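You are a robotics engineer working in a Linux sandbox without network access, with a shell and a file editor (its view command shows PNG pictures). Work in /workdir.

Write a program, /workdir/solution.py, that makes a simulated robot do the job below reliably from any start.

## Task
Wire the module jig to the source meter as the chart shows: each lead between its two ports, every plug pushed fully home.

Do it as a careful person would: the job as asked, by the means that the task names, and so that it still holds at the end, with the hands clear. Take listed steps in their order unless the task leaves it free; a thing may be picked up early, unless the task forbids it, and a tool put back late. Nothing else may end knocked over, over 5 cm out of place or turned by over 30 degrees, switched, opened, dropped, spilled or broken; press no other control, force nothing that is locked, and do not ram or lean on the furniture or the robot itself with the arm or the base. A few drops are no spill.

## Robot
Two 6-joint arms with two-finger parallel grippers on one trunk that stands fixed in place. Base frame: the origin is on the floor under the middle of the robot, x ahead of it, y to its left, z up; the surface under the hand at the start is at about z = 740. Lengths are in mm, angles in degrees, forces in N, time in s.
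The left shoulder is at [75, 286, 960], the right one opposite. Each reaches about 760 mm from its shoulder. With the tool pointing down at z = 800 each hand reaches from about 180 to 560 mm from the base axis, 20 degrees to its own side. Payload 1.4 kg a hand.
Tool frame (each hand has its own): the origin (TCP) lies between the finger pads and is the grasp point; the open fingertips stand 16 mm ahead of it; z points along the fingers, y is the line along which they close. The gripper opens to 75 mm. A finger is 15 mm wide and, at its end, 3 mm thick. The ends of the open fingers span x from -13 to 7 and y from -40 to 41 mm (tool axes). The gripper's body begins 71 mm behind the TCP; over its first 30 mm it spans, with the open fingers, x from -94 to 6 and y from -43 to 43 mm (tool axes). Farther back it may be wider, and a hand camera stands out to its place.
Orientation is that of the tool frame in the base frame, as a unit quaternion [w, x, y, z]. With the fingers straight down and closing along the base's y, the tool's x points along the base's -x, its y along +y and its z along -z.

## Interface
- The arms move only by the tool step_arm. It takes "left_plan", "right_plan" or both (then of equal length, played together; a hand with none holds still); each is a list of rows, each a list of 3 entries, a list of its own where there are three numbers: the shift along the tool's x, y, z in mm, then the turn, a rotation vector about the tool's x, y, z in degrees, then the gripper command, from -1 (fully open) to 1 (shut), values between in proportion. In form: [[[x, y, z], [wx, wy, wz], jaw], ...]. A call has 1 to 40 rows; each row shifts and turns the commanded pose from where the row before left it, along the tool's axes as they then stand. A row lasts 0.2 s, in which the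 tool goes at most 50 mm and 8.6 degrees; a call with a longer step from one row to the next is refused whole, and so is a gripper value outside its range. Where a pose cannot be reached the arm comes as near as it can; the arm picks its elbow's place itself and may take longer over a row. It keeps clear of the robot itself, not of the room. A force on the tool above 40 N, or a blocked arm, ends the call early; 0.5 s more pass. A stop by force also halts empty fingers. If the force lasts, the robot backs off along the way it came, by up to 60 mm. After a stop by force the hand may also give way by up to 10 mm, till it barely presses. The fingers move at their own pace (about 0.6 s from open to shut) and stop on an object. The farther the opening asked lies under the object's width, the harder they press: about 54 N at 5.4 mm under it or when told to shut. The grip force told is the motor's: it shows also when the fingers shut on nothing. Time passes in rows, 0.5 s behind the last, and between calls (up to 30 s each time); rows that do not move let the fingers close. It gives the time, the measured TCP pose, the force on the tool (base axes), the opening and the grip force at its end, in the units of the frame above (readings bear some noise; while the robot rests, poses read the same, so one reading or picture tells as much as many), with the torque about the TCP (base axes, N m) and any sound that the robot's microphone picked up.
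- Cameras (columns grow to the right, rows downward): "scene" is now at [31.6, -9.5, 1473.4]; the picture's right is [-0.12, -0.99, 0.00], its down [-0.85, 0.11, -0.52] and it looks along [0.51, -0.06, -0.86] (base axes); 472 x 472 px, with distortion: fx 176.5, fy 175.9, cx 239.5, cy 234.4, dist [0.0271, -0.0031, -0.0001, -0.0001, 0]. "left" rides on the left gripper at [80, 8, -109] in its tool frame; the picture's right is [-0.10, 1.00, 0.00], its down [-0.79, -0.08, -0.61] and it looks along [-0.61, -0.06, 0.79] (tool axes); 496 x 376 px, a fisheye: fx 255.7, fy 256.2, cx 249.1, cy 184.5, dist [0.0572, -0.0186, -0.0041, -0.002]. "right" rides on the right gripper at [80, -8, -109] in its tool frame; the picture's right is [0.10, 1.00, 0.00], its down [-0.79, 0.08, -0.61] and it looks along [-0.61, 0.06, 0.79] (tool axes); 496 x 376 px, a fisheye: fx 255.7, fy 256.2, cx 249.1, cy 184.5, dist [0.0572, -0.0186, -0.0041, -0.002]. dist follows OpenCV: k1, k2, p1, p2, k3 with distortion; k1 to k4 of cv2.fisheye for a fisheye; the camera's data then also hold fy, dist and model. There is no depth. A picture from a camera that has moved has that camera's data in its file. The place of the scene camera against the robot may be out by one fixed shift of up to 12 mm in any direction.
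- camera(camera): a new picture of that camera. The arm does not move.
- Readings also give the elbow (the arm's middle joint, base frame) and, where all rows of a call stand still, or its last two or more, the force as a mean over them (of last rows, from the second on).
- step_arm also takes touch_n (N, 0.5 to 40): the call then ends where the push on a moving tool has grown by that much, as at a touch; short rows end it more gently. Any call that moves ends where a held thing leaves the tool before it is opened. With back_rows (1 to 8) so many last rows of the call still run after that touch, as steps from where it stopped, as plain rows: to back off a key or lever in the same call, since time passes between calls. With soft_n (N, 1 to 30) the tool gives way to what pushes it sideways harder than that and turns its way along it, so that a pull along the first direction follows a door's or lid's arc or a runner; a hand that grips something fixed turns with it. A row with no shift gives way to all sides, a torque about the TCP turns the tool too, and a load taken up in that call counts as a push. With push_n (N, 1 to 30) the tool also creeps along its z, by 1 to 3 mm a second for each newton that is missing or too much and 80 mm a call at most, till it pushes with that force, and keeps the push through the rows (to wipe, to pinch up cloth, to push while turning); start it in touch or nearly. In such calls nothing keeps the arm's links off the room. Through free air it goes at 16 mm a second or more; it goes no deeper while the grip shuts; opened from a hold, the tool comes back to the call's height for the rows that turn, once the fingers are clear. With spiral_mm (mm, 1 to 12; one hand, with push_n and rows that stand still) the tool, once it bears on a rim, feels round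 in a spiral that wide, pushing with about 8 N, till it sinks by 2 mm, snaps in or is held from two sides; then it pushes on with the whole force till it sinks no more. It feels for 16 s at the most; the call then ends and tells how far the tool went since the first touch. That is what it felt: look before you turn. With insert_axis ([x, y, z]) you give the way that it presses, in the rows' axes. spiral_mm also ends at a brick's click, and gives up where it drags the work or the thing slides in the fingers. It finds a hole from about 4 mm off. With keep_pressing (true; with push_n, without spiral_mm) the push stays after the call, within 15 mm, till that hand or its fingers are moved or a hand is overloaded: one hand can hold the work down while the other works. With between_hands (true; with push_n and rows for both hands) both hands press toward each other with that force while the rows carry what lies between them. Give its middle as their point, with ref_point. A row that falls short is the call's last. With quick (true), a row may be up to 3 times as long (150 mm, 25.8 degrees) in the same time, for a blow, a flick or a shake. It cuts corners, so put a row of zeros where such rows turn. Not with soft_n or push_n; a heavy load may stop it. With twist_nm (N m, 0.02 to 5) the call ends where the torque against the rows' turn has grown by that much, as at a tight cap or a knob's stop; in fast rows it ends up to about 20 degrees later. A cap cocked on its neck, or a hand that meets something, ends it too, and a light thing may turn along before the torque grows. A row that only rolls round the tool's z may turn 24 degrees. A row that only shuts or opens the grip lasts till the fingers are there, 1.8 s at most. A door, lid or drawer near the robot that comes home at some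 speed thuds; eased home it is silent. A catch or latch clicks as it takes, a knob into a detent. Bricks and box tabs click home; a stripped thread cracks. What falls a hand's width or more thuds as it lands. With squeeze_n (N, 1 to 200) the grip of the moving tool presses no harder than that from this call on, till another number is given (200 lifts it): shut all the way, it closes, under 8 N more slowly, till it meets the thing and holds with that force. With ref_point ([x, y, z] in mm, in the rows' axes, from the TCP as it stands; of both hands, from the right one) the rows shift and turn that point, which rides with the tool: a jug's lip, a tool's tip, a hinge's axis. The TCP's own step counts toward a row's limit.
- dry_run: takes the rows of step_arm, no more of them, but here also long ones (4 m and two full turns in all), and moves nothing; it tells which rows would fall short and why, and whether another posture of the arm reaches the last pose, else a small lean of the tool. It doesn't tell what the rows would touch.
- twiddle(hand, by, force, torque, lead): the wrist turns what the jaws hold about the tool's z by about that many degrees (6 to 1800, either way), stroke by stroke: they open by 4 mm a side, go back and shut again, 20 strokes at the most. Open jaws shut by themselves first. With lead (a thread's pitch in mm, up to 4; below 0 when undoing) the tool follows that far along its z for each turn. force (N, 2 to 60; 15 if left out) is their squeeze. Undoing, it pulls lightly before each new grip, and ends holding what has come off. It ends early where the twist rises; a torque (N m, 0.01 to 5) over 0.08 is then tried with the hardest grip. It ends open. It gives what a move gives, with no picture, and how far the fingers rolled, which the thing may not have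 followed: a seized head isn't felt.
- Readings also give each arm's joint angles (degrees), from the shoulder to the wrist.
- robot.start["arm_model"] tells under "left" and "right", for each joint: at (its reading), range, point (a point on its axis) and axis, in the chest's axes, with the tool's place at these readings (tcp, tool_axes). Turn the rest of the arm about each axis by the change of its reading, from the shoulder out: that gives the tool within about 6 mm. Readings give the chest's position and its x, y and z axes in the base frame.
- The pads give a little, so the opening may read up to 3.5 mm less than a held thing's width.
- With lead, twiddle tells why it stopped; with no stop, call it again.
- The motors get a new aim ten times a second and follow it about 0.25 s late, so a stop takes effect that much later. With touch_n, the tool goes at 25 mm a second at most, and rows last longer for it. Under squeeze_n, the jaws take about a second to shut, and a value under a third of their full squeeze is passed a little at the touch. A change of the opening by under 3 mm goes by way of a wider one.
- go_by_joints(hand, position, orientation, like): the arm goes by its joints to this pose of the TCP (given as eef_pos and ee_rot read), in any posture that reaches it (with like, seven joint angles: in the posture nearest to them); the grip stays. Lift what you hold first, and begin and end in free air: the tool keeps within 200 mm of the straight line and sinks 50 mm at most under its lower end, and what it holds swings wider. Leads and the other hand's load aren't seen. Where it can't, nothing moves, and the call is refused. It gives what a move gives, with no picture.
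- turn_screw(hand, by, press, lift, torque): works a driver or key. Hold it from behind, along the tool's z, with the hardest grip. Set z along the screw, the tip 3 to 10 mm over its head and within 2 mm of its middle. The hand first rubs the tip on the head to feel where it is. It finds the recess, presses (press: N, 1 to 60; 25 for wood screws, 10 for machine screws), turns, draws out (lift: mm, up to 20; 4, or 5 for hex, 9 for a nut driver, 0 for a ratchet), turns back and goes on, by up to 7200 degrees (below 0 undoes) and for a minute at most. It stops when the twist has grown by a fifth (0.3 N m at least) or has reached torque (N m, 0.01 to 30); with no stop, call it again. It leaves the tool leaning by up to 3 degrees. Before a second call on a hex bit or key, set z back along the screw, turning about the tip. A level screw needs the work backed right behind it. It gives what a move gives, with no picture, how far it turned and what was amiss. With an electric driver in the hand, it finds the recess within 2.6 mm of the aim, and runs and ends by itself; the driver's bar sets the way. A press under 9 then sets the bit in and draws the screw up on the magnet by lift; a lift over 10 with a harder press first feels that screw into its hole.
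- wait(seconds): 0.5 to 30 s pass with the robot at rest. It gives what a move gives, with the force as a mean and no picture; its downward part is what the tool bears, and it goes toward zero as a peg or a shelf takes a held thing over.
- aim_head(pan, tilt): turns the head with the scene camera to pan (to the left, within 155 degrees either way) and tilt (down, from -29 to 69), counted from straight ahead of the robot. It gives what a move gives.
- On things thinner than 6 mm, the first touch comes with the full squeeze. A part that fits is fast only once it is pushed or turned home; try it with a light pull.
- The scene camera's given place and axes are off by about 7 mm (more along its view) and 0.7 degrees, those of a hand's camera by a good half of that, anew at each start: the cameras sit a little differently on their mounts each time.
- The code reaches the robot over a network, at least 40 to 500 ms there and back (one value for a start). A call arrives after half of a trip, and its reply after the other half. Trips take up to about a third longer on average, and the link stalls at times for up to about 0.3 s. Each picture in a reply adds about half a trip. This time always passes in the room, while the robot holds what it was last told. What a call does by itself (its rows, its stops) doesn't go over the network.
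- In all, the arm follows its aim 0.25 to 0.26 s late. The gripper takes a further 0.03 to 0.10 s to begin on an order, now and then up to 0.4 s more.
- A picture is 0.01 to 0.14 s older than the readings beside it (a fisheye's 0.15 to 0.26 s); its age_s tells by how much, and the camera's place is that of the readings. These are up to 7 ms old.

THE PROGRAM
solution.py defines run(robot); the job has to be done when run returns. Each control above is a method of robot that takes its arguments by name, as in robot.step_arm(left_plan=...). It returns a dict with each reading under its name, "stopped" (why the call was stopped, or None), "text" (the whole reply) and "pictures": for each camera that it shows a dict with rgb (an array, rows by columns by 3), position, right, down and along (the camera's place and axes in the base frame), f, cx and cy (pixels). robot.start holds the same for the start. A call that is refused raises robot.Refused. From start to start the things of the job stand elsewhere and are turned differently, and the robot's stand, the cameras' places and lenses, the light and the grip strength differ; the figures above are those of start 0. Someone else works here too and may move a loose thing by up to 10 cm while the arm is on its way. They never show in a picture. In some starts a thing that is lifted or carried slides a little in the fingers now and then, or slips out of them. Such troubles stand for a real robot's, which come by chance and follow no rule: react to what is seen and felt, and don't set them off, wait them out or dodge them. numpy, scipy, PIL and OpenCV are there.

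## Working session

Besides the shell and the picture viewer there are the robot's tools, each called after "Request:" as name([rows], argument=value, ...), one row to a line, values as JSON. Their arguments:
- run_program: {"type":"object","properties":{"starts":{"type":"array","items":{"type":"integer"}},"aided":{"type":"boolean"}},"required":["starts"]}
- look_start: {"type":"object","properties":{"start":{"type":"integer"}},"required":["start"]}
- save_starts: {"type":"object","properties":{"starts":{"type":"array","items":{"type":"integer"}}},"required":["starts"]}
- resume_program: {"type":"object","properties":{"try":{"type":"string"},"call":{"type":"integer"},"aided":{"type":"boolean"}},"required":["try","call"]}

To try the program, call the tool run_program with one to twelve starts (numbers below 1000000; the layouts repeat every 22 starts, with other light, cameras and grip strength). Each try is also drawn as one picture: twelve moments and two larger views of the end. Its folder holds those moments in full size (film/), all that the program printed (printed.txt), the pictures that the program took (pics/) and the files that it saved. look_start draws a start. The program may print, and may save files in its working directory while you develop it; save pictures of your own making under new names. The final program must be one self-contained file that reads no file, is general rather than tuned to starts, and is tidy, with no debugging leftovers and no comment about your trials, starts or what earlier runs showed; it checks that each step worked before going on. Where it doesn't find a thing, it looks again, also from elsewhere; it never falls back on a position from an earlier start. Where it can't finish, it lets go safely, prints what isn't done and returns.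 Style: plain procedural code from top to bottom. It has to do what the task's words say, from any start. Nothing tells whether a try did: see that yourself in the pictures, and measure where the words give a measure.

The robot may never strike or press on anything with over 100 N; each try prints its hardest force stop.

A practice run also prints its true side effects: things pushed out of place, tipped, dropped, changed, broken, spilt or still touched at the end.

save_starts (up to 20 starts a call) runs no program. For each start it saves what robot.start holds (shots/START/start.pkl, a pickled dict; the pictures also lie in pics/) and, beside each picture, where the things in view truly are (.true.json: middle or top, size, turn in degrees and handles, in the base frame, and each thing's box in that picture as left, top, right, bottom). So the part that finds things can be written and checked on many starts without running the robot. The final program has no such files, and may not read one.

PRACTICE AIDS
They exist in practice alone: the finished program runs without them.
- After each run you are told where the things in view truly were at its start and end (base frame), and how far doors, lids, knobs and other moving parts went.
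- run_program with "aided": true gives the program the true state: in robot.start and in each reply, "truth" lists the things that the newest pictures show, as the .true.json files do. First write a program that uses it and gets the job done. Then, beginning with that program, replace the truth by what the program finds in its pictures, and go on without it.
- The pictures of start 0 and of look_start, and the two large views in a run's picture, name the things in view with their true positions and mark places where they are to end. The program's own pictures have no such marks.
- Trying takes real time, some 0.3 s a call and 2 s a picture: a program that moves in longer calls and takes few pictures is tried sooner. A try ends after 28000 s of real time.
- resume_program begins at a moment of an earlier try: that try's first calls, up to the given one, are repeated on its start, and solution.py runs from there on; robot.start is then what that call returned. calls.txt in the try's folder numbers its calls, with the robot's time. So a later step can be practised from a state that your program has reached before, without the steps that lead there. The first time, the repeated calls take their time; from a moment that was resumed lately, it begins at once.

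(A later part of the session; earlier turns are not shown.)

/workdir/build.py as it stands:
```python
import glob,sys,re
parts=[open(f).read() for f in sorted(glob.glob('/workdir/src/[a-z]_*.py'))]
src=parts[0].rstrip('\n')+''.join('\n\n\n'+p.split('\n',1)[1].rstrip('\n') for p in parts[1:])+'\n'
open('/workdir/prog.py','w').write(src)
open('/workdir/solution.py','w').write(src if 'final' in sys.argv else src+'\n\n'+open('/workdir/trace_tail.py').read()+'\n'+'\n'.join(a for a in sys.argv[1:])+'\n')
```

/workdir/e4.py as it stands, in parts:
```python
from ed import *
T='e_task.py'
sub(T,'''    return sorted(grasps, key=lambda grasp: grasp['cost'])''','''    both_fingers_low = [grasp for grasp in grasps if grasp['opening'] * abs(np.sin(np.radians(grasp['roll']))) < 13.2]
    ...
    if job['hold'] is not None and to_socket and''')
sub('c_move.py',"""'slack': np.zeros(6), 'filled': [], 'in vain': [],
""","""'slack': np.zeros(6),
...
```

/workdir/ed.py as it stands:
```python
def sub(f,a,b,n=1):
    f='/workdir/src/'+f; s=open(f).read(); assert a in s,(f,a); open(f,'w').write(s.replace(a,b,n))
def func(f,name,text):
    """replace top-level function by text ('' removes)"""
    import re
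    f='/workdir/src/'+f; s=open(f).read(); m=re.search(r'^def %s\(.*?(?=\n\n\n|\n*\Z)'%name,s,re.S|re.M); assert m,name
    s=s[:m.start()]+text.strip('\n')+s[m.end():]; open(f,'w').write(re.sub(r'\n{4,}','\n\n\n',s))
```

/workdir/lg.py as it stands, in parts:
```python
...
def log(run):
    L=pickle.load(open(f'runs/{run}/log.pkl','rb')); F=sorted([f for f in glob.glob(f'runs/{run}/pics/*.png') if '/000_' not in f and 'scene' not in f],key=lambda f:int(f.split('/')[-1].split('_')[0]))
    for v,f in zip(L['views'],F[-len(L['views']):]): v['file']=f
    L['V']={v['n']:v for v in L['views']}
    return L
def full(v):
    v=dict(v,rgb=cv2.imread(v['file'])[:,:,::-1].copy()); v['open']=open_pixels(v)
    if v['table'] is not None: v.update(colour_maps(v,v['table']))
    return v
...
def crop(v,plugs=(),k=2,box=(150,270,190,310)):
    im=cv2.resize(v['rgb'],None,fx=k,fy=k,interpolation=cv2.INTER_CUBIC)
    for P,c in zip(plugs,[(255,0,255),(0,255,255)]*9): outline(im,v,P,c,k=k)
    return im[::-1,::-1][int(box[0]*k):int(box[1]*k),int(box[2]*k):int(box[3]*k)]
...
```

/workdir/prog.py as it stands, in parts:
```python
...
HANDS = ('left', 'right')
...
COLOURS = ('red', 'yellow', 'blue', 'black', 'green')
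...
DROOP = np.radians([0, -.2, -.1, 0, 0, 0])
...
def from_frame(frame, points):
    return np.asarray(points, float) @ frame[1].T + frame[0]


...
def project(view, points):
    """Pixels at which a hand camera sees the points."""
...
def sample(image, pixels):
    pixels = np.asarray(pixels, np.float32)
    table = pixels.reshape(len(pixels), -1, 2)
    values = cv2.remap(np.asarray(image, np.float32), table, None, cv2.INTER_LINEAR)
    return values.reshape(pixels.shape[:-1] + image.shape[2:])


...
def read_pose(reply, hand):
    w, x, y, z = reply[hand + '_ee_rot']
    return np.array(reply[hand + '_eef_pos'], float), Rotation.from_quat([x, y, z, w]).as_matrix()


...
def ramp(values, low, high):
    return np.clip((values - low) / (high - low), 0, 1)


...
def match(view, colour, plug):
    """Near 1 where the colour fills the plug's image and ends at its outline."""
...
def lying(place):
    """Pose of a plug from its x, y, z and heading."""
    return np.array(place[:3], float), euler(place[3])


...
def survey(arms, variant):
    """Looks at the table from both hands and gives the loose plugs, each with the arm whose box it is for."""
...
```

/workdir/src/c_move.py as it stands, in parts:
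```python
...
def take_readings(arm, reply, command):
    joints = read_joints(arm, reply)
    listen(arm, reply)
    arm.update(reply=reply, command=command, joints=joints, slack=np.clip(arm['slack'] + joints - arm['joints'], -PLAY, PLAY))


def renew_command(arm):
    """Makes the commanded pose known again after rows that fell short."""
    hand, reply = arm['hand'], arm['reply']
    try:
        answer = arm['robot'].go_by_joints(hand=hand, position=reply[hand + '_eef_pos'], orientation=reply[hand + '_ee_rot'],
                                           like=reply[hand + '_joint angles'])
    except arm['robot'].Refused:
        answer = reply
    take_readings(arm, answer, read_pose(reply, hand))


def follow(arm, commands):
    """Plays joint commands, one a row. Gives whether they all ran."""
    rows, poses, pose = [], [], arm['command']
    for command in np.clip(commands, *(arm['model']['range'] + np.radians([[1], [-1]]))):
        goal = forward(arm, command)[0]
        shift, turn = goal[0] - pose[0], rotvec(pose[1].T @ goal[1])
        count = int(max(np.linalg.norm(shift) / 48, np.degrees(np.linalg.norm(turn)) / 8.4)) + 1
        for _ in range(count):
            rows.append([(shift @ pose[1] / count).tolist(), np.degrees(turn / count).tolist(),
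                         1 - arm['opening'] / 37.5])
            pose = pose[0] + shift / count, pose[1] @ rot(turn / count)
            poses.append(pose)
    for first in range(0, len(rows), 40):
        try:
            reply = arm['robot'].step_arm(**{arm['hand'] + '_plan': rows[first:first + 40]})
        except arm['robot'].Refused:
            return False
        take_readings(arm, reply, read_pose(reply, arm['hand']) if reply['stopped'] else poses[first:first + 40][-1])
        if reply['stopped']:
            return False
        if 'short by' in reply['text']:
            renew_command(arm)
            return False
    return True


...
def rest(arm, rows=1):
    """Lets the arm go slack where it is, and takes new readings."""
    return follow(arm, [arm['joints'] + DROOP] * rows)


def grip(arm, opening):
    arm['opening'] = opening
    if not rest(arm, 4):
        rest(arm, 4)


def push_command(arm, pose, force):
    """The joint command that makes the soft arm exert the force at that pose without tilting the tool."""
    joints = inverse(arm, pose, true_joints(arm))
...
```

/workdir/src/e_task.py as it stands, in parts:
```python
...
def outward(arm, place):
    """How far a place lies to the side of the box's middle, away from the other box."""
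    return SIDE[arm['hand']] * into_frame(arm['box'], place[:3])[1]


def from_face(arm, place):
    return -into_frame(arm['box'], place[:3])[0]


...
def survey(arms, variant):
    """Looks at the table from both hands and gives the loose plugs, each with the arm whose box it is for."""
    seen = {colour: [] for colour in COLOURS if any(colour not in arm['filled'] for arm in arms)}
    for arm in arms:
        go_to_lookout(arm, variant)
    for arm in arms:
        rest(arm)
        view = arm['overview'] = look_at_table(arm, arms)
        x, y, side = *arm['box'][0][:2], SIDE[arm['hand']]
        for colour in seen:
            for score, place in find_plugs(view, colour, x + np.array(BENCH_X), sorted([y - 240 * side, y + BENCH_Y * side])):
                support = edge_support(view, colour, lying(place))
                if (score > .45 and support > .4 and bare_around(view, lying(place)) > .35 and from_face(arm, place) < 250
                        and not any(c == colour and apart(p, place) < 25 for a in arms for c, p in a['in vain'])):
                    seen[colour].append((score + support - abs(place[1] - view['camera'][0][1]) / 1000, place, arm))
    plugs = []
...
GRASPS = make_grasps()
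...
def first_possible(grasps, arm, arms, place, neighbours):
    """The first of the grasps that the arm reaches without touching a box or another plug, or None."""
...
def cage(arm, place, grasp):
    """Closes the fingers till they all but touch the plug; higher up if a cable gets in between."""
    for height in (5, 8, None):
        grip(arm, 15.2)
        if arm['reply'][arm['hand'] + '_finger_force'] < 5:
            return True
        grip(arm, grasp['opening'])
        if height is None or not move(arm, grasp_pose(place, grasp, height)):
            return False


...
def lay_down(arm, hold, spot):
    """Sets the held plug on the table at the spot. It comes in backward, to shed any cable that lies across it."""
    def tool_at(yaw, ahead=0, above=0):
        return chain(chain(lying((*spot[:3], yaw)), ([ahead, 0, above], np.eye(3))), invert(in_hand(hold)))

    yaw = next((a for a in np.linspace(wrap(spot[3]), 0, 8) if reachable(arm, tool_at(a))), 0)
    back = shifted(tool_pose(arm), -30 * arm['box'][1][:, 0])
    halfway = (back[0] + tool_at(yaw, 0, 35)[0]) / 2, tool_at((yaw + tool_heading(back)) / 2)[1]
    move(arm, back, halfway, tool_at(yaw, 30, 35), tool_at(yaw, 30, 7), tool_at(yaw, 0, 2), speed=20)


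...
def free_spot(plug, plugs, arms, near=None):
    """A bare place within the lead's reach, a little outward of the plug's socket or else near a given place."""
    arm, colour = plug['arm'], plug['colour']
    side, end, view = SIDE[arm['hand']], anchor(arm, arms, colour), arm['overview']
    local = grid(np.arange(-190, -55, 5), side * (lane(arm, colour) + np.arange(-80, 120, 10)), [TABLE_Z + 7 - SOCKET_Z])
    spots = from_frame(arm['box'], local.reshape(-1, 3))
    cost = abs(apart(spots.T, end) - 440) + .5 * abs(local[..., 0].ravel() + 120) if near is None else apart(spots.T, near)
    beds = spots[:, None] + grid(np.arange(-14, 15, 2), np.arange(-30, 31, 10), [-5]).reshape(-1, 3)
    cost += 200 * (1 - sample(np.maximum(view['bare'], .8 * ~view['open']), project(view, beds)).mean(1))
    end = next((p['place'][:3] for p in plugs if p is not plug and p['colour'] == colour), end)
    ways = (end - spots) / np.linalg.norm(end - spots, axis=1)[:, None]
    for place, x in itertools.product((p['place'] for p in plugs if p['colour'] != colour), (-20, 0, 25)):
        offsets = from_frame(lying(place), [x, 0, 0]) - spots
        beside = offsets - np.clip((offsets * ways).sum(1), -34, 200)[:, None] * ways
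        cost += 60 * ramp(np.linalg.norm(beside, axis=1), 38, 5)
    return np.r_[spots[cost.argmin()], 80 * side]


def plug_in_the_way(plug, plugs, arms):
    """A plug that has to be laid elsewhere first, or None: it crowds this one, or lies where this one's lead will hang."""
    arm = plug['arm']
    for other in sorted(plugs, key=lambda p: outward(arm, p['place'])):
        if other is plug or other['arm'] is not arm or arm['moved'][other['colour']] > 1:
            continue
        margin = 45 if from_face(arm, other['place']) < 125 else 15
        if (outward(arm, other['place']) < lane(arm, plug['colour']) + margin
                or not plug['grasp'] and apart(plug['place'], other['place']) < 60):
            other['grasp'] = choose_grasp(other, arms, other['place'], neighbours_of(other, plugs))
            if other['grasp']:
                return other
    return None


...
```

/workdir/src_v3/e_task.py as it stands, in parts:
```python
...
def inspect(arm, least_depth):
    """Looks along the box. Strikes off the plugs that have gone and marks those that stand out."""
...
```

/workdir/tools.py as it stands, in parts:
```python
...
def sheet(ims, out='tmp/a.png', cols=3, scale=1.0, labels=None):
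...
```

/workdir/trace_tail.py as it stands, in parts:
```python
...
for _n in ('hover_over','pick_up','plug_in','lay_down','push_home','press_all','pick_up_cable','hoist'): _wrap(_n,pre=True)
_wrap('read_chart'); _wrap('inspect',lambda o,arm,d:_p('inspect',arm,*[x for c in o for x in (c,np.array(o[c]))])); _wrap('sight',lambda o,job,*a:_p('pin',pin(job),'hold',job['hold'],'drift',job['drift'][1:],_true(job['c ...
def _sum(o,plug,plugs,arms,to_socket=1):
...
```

View /workdir/tmp/a.png

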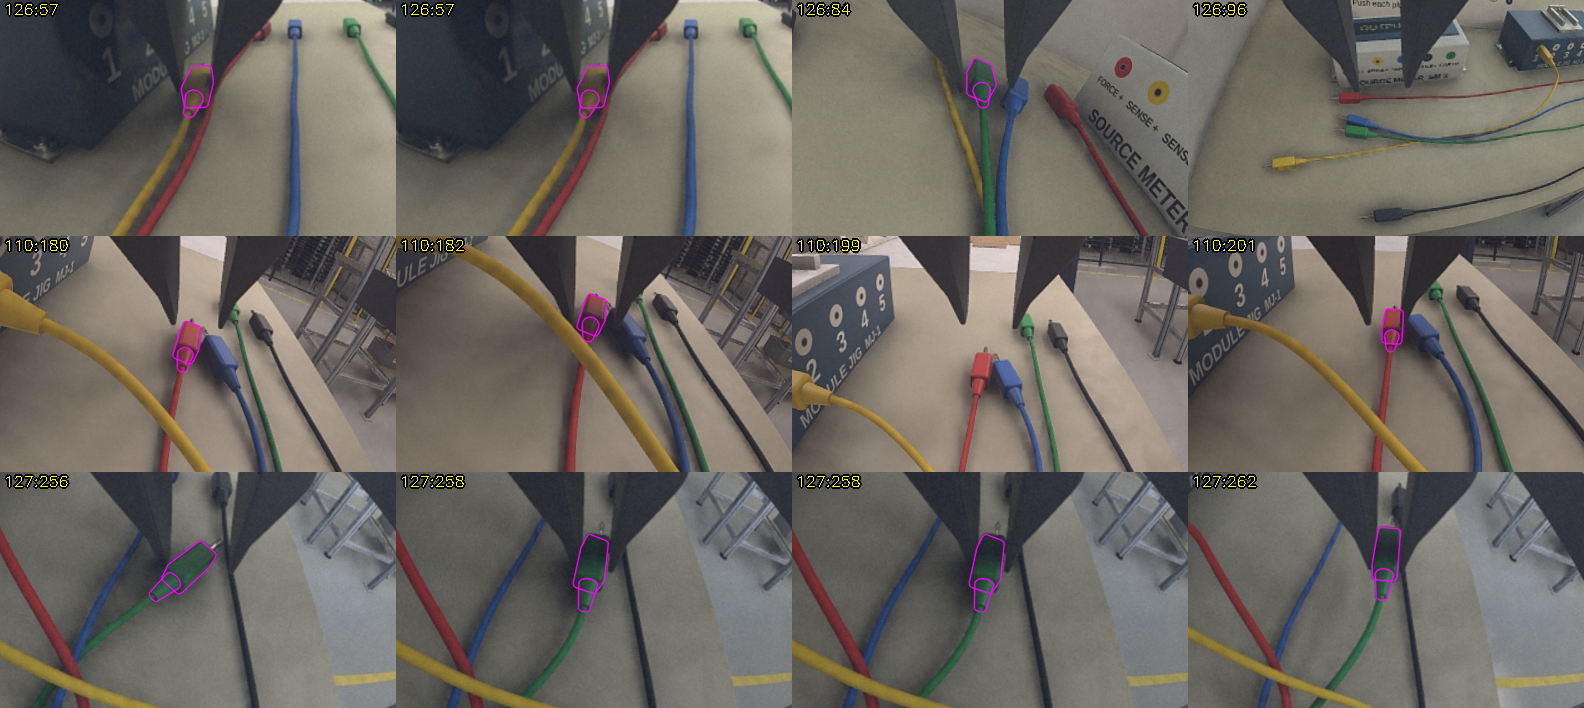

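```bash
cd /workdir && cp -r src src_v5
python - <<'E'
from ed import *
import inspect, ed
print(inspect.getsource(ed))
E
cat > t40.py <<'E'
from lg import *
import re,glob
out=[]
for d in sorted(glob.glob('runs/02[012]_*')):
    run=d.split('/')[1]; L=log(run); filled={'L':[], 'R':[]}
    for line in open(d+'/trace.txt'):
        m=re.match(r'(\d+) +pick_up ([LR]) (\w+) \[([^\]]*)\]',line)
        if m:
            n,h,c,p=int(m[1]),m[2],m[3],np.array(m[4].split(),float); last=(h,c)
            v=full(L['V'][n]); P=lying(p)
            pts=np.array([[x,y,7 if x<16 else 2] for x in range(-4,33,2) for y in (-2,0,2)],float)
            px=project(v,from_frame(P,pts))
            s={k:float(sample(ramp(v[k],.25,.5),px).mean()) for k in COLOURS if k!=c and k not in filled[h]}
            if s:
                k=max(s,key=s.get); q=project(v,P[0]); r,cc=int(375-q[1]),int(495-q[0])
                out.append((s[k],run,n,c,k,crop(v,[],2,(r-45,r+35,cc-40,cc+40))))
        if 'plug_in -> home' in line: filled[last[0]].append(last[1])
pickle.dump(out,open('tmp/drape.pkl','wb'))
print(len(out))
A=sorted([o for o in out if o[4]!='black'],key=lambda o:-o[0])[:20]+sorted([o for o in out if o[4]=='black'],key=lambda o:-o[0])[:20]
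sheet([cv2.resize(o[5],(160,160)) for o in A],cols=10,labels=['%s:%d %.2f'%(o[1][9:],o[2],o[0]) for o in A])
E
python t40.py
```

```text
def sub(f,a,b,n=1):
    f='/workdir/src/'+f; s=open(f).read(); assert a in s,(f,a); open(f,'w').write(s.replace(a,b,n))
def func(f,name,text):
    """replace top-level function by text ('' removes)"""
    import re
    f='/workdir/src/'+f; s=open(f).read(); m=re.search(r'^def %s\(.*?(?=\n\n\n|\n*\Z)'%name,s,re.S|re.M); assert m,name
    s=s[:m.start()]+text.strip('\n')+s[m.end():]; open(f,'w').write(re.sub(r'\n{4,}','\n\n\n',s))
Traceback (most recent call last):
  File "/workdir/t40.py", line 10, in <module>
    v=full(L['V'][n]); P=lying(p)
           ~~~~~~^^^
KeyError: 553
```

View /workdir/tmp/a.png

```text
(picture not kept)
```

```bash
cd /workdir && sed -i "s/v=full(L\['V'\]\[n\]); P=lying(p)/n=int(re.search(r'#(\\\\d+)',line)[1]); v=full(L['V'][n]); P=lying(p)/" t40.py && python t40.py
```

```text
317
```

View /workdir/tmp/a.png

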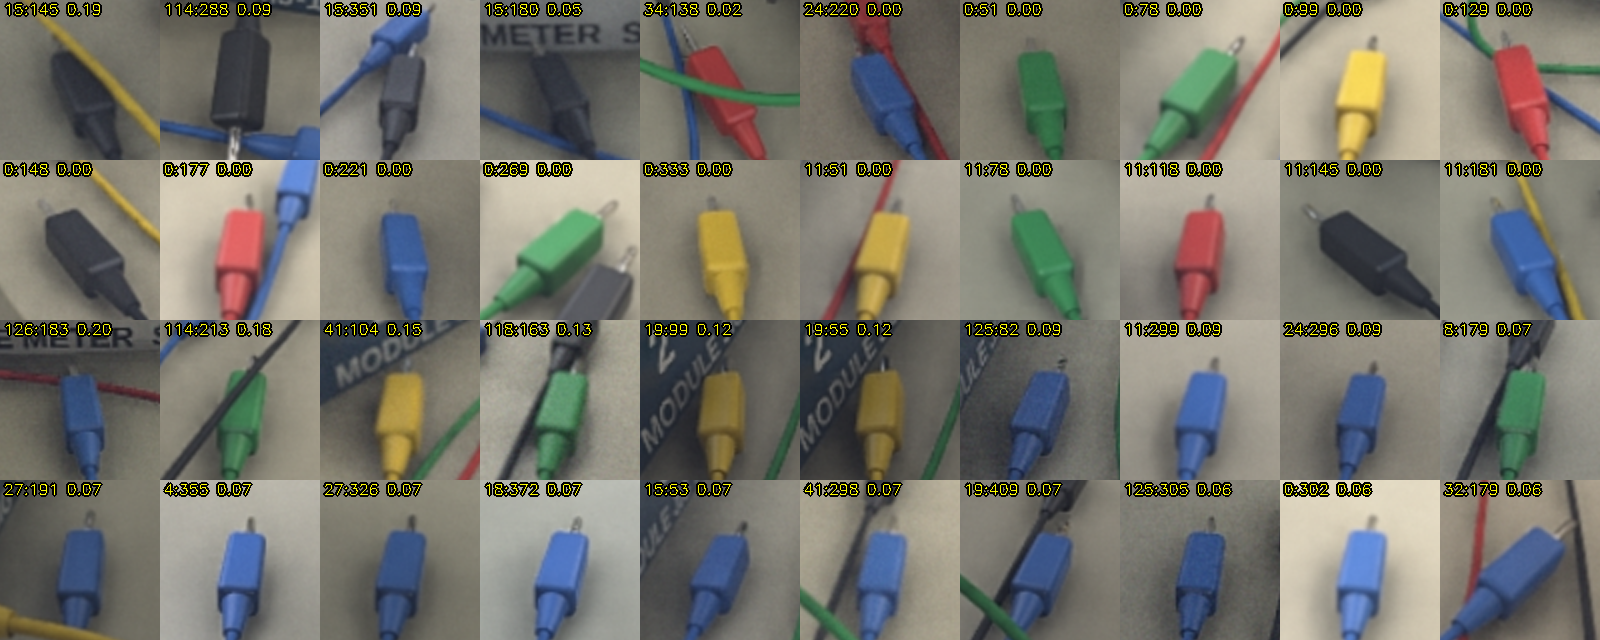

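```bash
cd /workdir && python - <<'E'
from ed import *
func('c_move.py','renew_command','''
def renew_command(arm):
    """Sets the commanded pose to the measured one. Rows count from it, and a stop or a short row leaves it uncertain."""
    hand, reply = arm['hand'], arm['reply']
    try:
        answer = arm['robot'].go_by_joints(hand=hand, position=reply[hand + '_eef_pos'], orientation=reply[hand + '_ee_rot'],
                                           like=reply[hand + '_joint angles'])
    except arm['robot'].Refused:
        return
    take_readings(arm, answer, read_pose(answer if answer['stopped'] else reply, hand))
''')
sub('c_move.py','''        if reply['stopped']:
            return False
        if 'short by' in reply['text']:
''','''        if reply['stopped'] or 'short by' in reply['text']:
''')
sub('e_task.py','''        rest(arm)
        view = arm['overview']''','''        renew_command(arm)
        view = arm['overview']''')
func('c_move.py','rest','')
func('c_move.py','grip','''
def grip(arm, opening):
    """Moves the fingers while the arm goes slack where it is."""
    arm['opening'] = opening
    for _ in range(2):
        if follow(arm, [arm['joints'] + DROOP] * 4):
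            return
''')
sub('e_task.py','tool_at(yaw, 0, 2), speed=20)','tool_at(yaw, 0, 2), speed=12)')
sub('e_task.py','np.arange(-190, -55, 5)','np.arange(-215, -55, 5)')
sub('e_task.py',"p['colour'] == colour), end)","p['colour'] == colour), end - 80 * arm['box'][1][:, 0])")
sub('e_task.py',"arm['moved'][other['colour']] > 1","arm['moved'][other['colour']] > 2")
sub('e_task.py',"'_finger_force'] < 5:","'_finger_force'] < 5 + .15 * abs(grasp['roll']):")
E
grep -n "rest(" src/*; python build.py >/dev/null; cat > t41.py <<'E'
from lg import *
import re,glob
C={c[:3]:c for c in COLOURS}
for d in sorted(glob.glob('runs/02[12]_*')):
    run=d.split('/')[1]; L=log(run); arms=[dict(L['arms'][h]) for h in HANDS]
    for line in open(d+'/trace.txt'):
        m=re.match(r'(\d+) +survey (.*)',line)
        if m:
            n=int(m[1]); plugs=[{'arm':arms[h=='r'],'colour':C[c],'place':np.array([x,y,747,a],float)} for h,c,x,y,a in re.findall(r'([lr])-(\w+)\[(\S+?),(\S+?),(\S+?)\]',m[2])]
        m=re.match(r'(\d+) +pick_up ([LR]) (\w+)',line)
        if m: arm=arms[m[2]=='R']; plug=next(p for p in plugs if p['arm'] is arm and p['colour']==m[3])
        m=re.match(r'(\d+) +lay_down [LR] \[.*?\] \[(.*?)\]',line)
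        if m:
            arm['overview']=full(L['V'][max(k for k in L['V'] if k<=n and L['V'][k]['hand']==arm['hand'])])
            s=free_spot(plug,plugs,arms); old=np.array(m[2].split(),float)
            g=first_possible(GRASPS,arm,arms,s,[])
            f=lambda p:'%d,%d'%(from_face(arm,p),outward(arm,p))
            print(run[9:],m[1],arm['hand'][0]+plug['colour'][:3],f(plug['place']),'old',f(old),'new',f(s),g and round(g['cost']),'|',' '.join(p['colour'][:3]+f(p['place']) for p in plugs if p['arm'] is arm and p is not plug))
E
python t41.py
```

```text
18 59 rblu 84,-36 old 94,99 new 95,100 0 | red14,167 yel203,-18 bla202,130 gre135,64
18 191 lbla 177,46 old 134,9 new 135,9 10 | red60,6 yel186,162 blu90,66
18 301 lred 57,1 old 139,129 new 129,129 0 | yel186,129 blu89,66
23 258 rblu 85,28 old 59,99 new 60,99 146 | bla98,103 gre145,32
24 124 rred 58,28 old 115,19 new 114,19 0 | blu70,109 bla158,179 gre149,-19
24 231 lblu 66,64 old 120,60 new 120,60 0 | red52,120 yel220,111
25 61 rgre 153,-69 old 169,109 new 169,109 0 | red110,165 yel209,89 blu101,-42 bla93,81
25 85 rblu 101,-40 old 134,80 new 135,79 0 | red110,165 yel209,89 bla93,81 gre171,117
25 253 lred 133,12 old 165,119 new 149,119 0 | yel207,82 blu103,74
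25 332 rbla 90,69 old 99,129 new 90,130 8 | blu136,73
27 126 lred 119,4 old 144,130 new 145,129 0 | yel194,130 blu108,186 bla185,48
27 199 rblu 42,-17 old 74,100 new 75,100 27 | red115,33 bla190,101 gre139,44
28 121 rblu 49,-23 old 179,80 new 180,80 0 | red75,168 bla161,177 gre137,68
28 169 lred 41,4 old 110,140 new 100,140 0 | yel206,78 blu142,73 bla157,-1
32 189 rblu 112,-11 old 154,99 new 154,99 0 | red54,186 bla111,132 gre53,69
32 268 lred 133,-36 old 130,140 new 119,139 0 | yel199,145 blu63,48
34 148 lred 69,-44 old 130,130 new 124,129 0 | yel215,158 blu85,106 bla186,87
34 197 rgre 102,-54 old 159,109 new 145,110 0 | blu97,61 bla191,71
36 153 rblu 78,-8 old 124,100 new 124,100 0 | red93,172 bla172,98 gre30,95
36 206 lred 119,-17 old 120,140 new 119,139 0 | yel205,59 blu46,60
41 59 lbla 65,-40 old 159,0 new 160,0 10 | red115,-19 yel133,205 blu102,85 gre39,84
41 141 lred 115,-17 old 65,139 new 64,139 16 | yel129,181 blu103,87 bla159,26
110 88 rgre 42,-35 old 149,109 new 140,110 0 | red91,176 yel208,-3 blu98,56 bla185,89
110 138 lred 41,-3 old 120,139 new 120,140 0 | yel181,161 blu43,117 bla217,71
110 206 rred 109,17 old 79,30 new 80,29 10 | blu129,9 bla184,83 gre150,104
111 177 rblu 86,29 old 60,99 new 60,100 146 | bla98,103 gre146,34
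111 252 lred 139,19 old 120,139 new 120,140 0 | yel202,91
113 99 rgre 156,-82 old 59,109 new 149,110 0 | red109,164 yel209,90 blu101,-42 bla92,81
113 121 rblu 100,-42 old 134,80 new 134,79 0 | red109,165 yel209,89 bla92,80 gre57,111
113 248 lred 150,-8 old 164,120 new 150,120 0 | yel207,85 blu107,84
113 294 rbla 89,69 old 100,129 new 89,129 8 | blu135,60
114 144 rbla 59,-9 old 135,129 new 194,109 0 | red31,102 blu96,108 gre141,15
114 250 lred 41,79 old 119,119 new 119,119 0 | yel204,74
114 600 rbla 87,-15 old 120,129 new 120,129 0 | 
114 642 rbla 111,44 old 120,129 new 120,129 0 | 
114 664 rbla 123,111 old 95,130 new 94,129 0 | 
114 687 rbla 100,121 old 125,130 new 124,130 0 | 
117 181 lred 39,20 old 119,130 new 120,130 0 | yel219,112 blu71,135
117 231 rblu 59,29 old 79,89 new 75,90 27 | bla153,119 gre121,40
119 184 rblu 101,33 old 94,100 new 95,100 10 | bla135,124 gre149,97
119 232 lred 56,29 old 75,140 new 155,130 0 | yel208,75 blu110,58
121 298 lred 52,65 old 119,140 new 124,140 0 | yel82,172
123 128 rgre 147,-60 old 120,110 new 120,110 0 | red-2,192 blu59,78 bla190,125
123 191 lred 49,-25 old 65,140 new 60,139 16 | yel179,156 blu118,60 bla177,51
125 90 rblu 36,-41 old 149,59 new 150,60 0 | red117,112 yel103,198 bla182,140 gre69,94
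125 138 lyel 53,-38 old 85,150 new 65,150 10 | red115,61 blu20,68 bla175,35
125 238 lred 115,42 old 130,130 new 125,130 0 | yel85,147 blu18,70
126 191 lblu 53,-17 old 105,59 new 104,59 0 | red26,75 yel142,183 bla221,45
126 325 lred 25,75 old 94,140 new 100,140 0 | yel142,183
127 155 lred 54,3 old 60,149 new 60,149 10 | yel210,67 blu108,131 bla173,63
127 241 rblu 81,15 old 120,100 new 94,109 10 | bla172,99 gre148,-5
127 262 rgre 148,-2 old 89,109 new 84,110 10 | blu127,101 bla172,99
```

```bash
cd /workdir && sed -i "s/ _wrap('renew_command',lambda o,arm:_p('renew',arm\['reply'\]\['text'\]\[:200\],arm\['command'\]\[0\]));//" trace_tail.py && grep -c renew trace_tail.py; python build.py "ROUNDS=40"
```

```text
0
```

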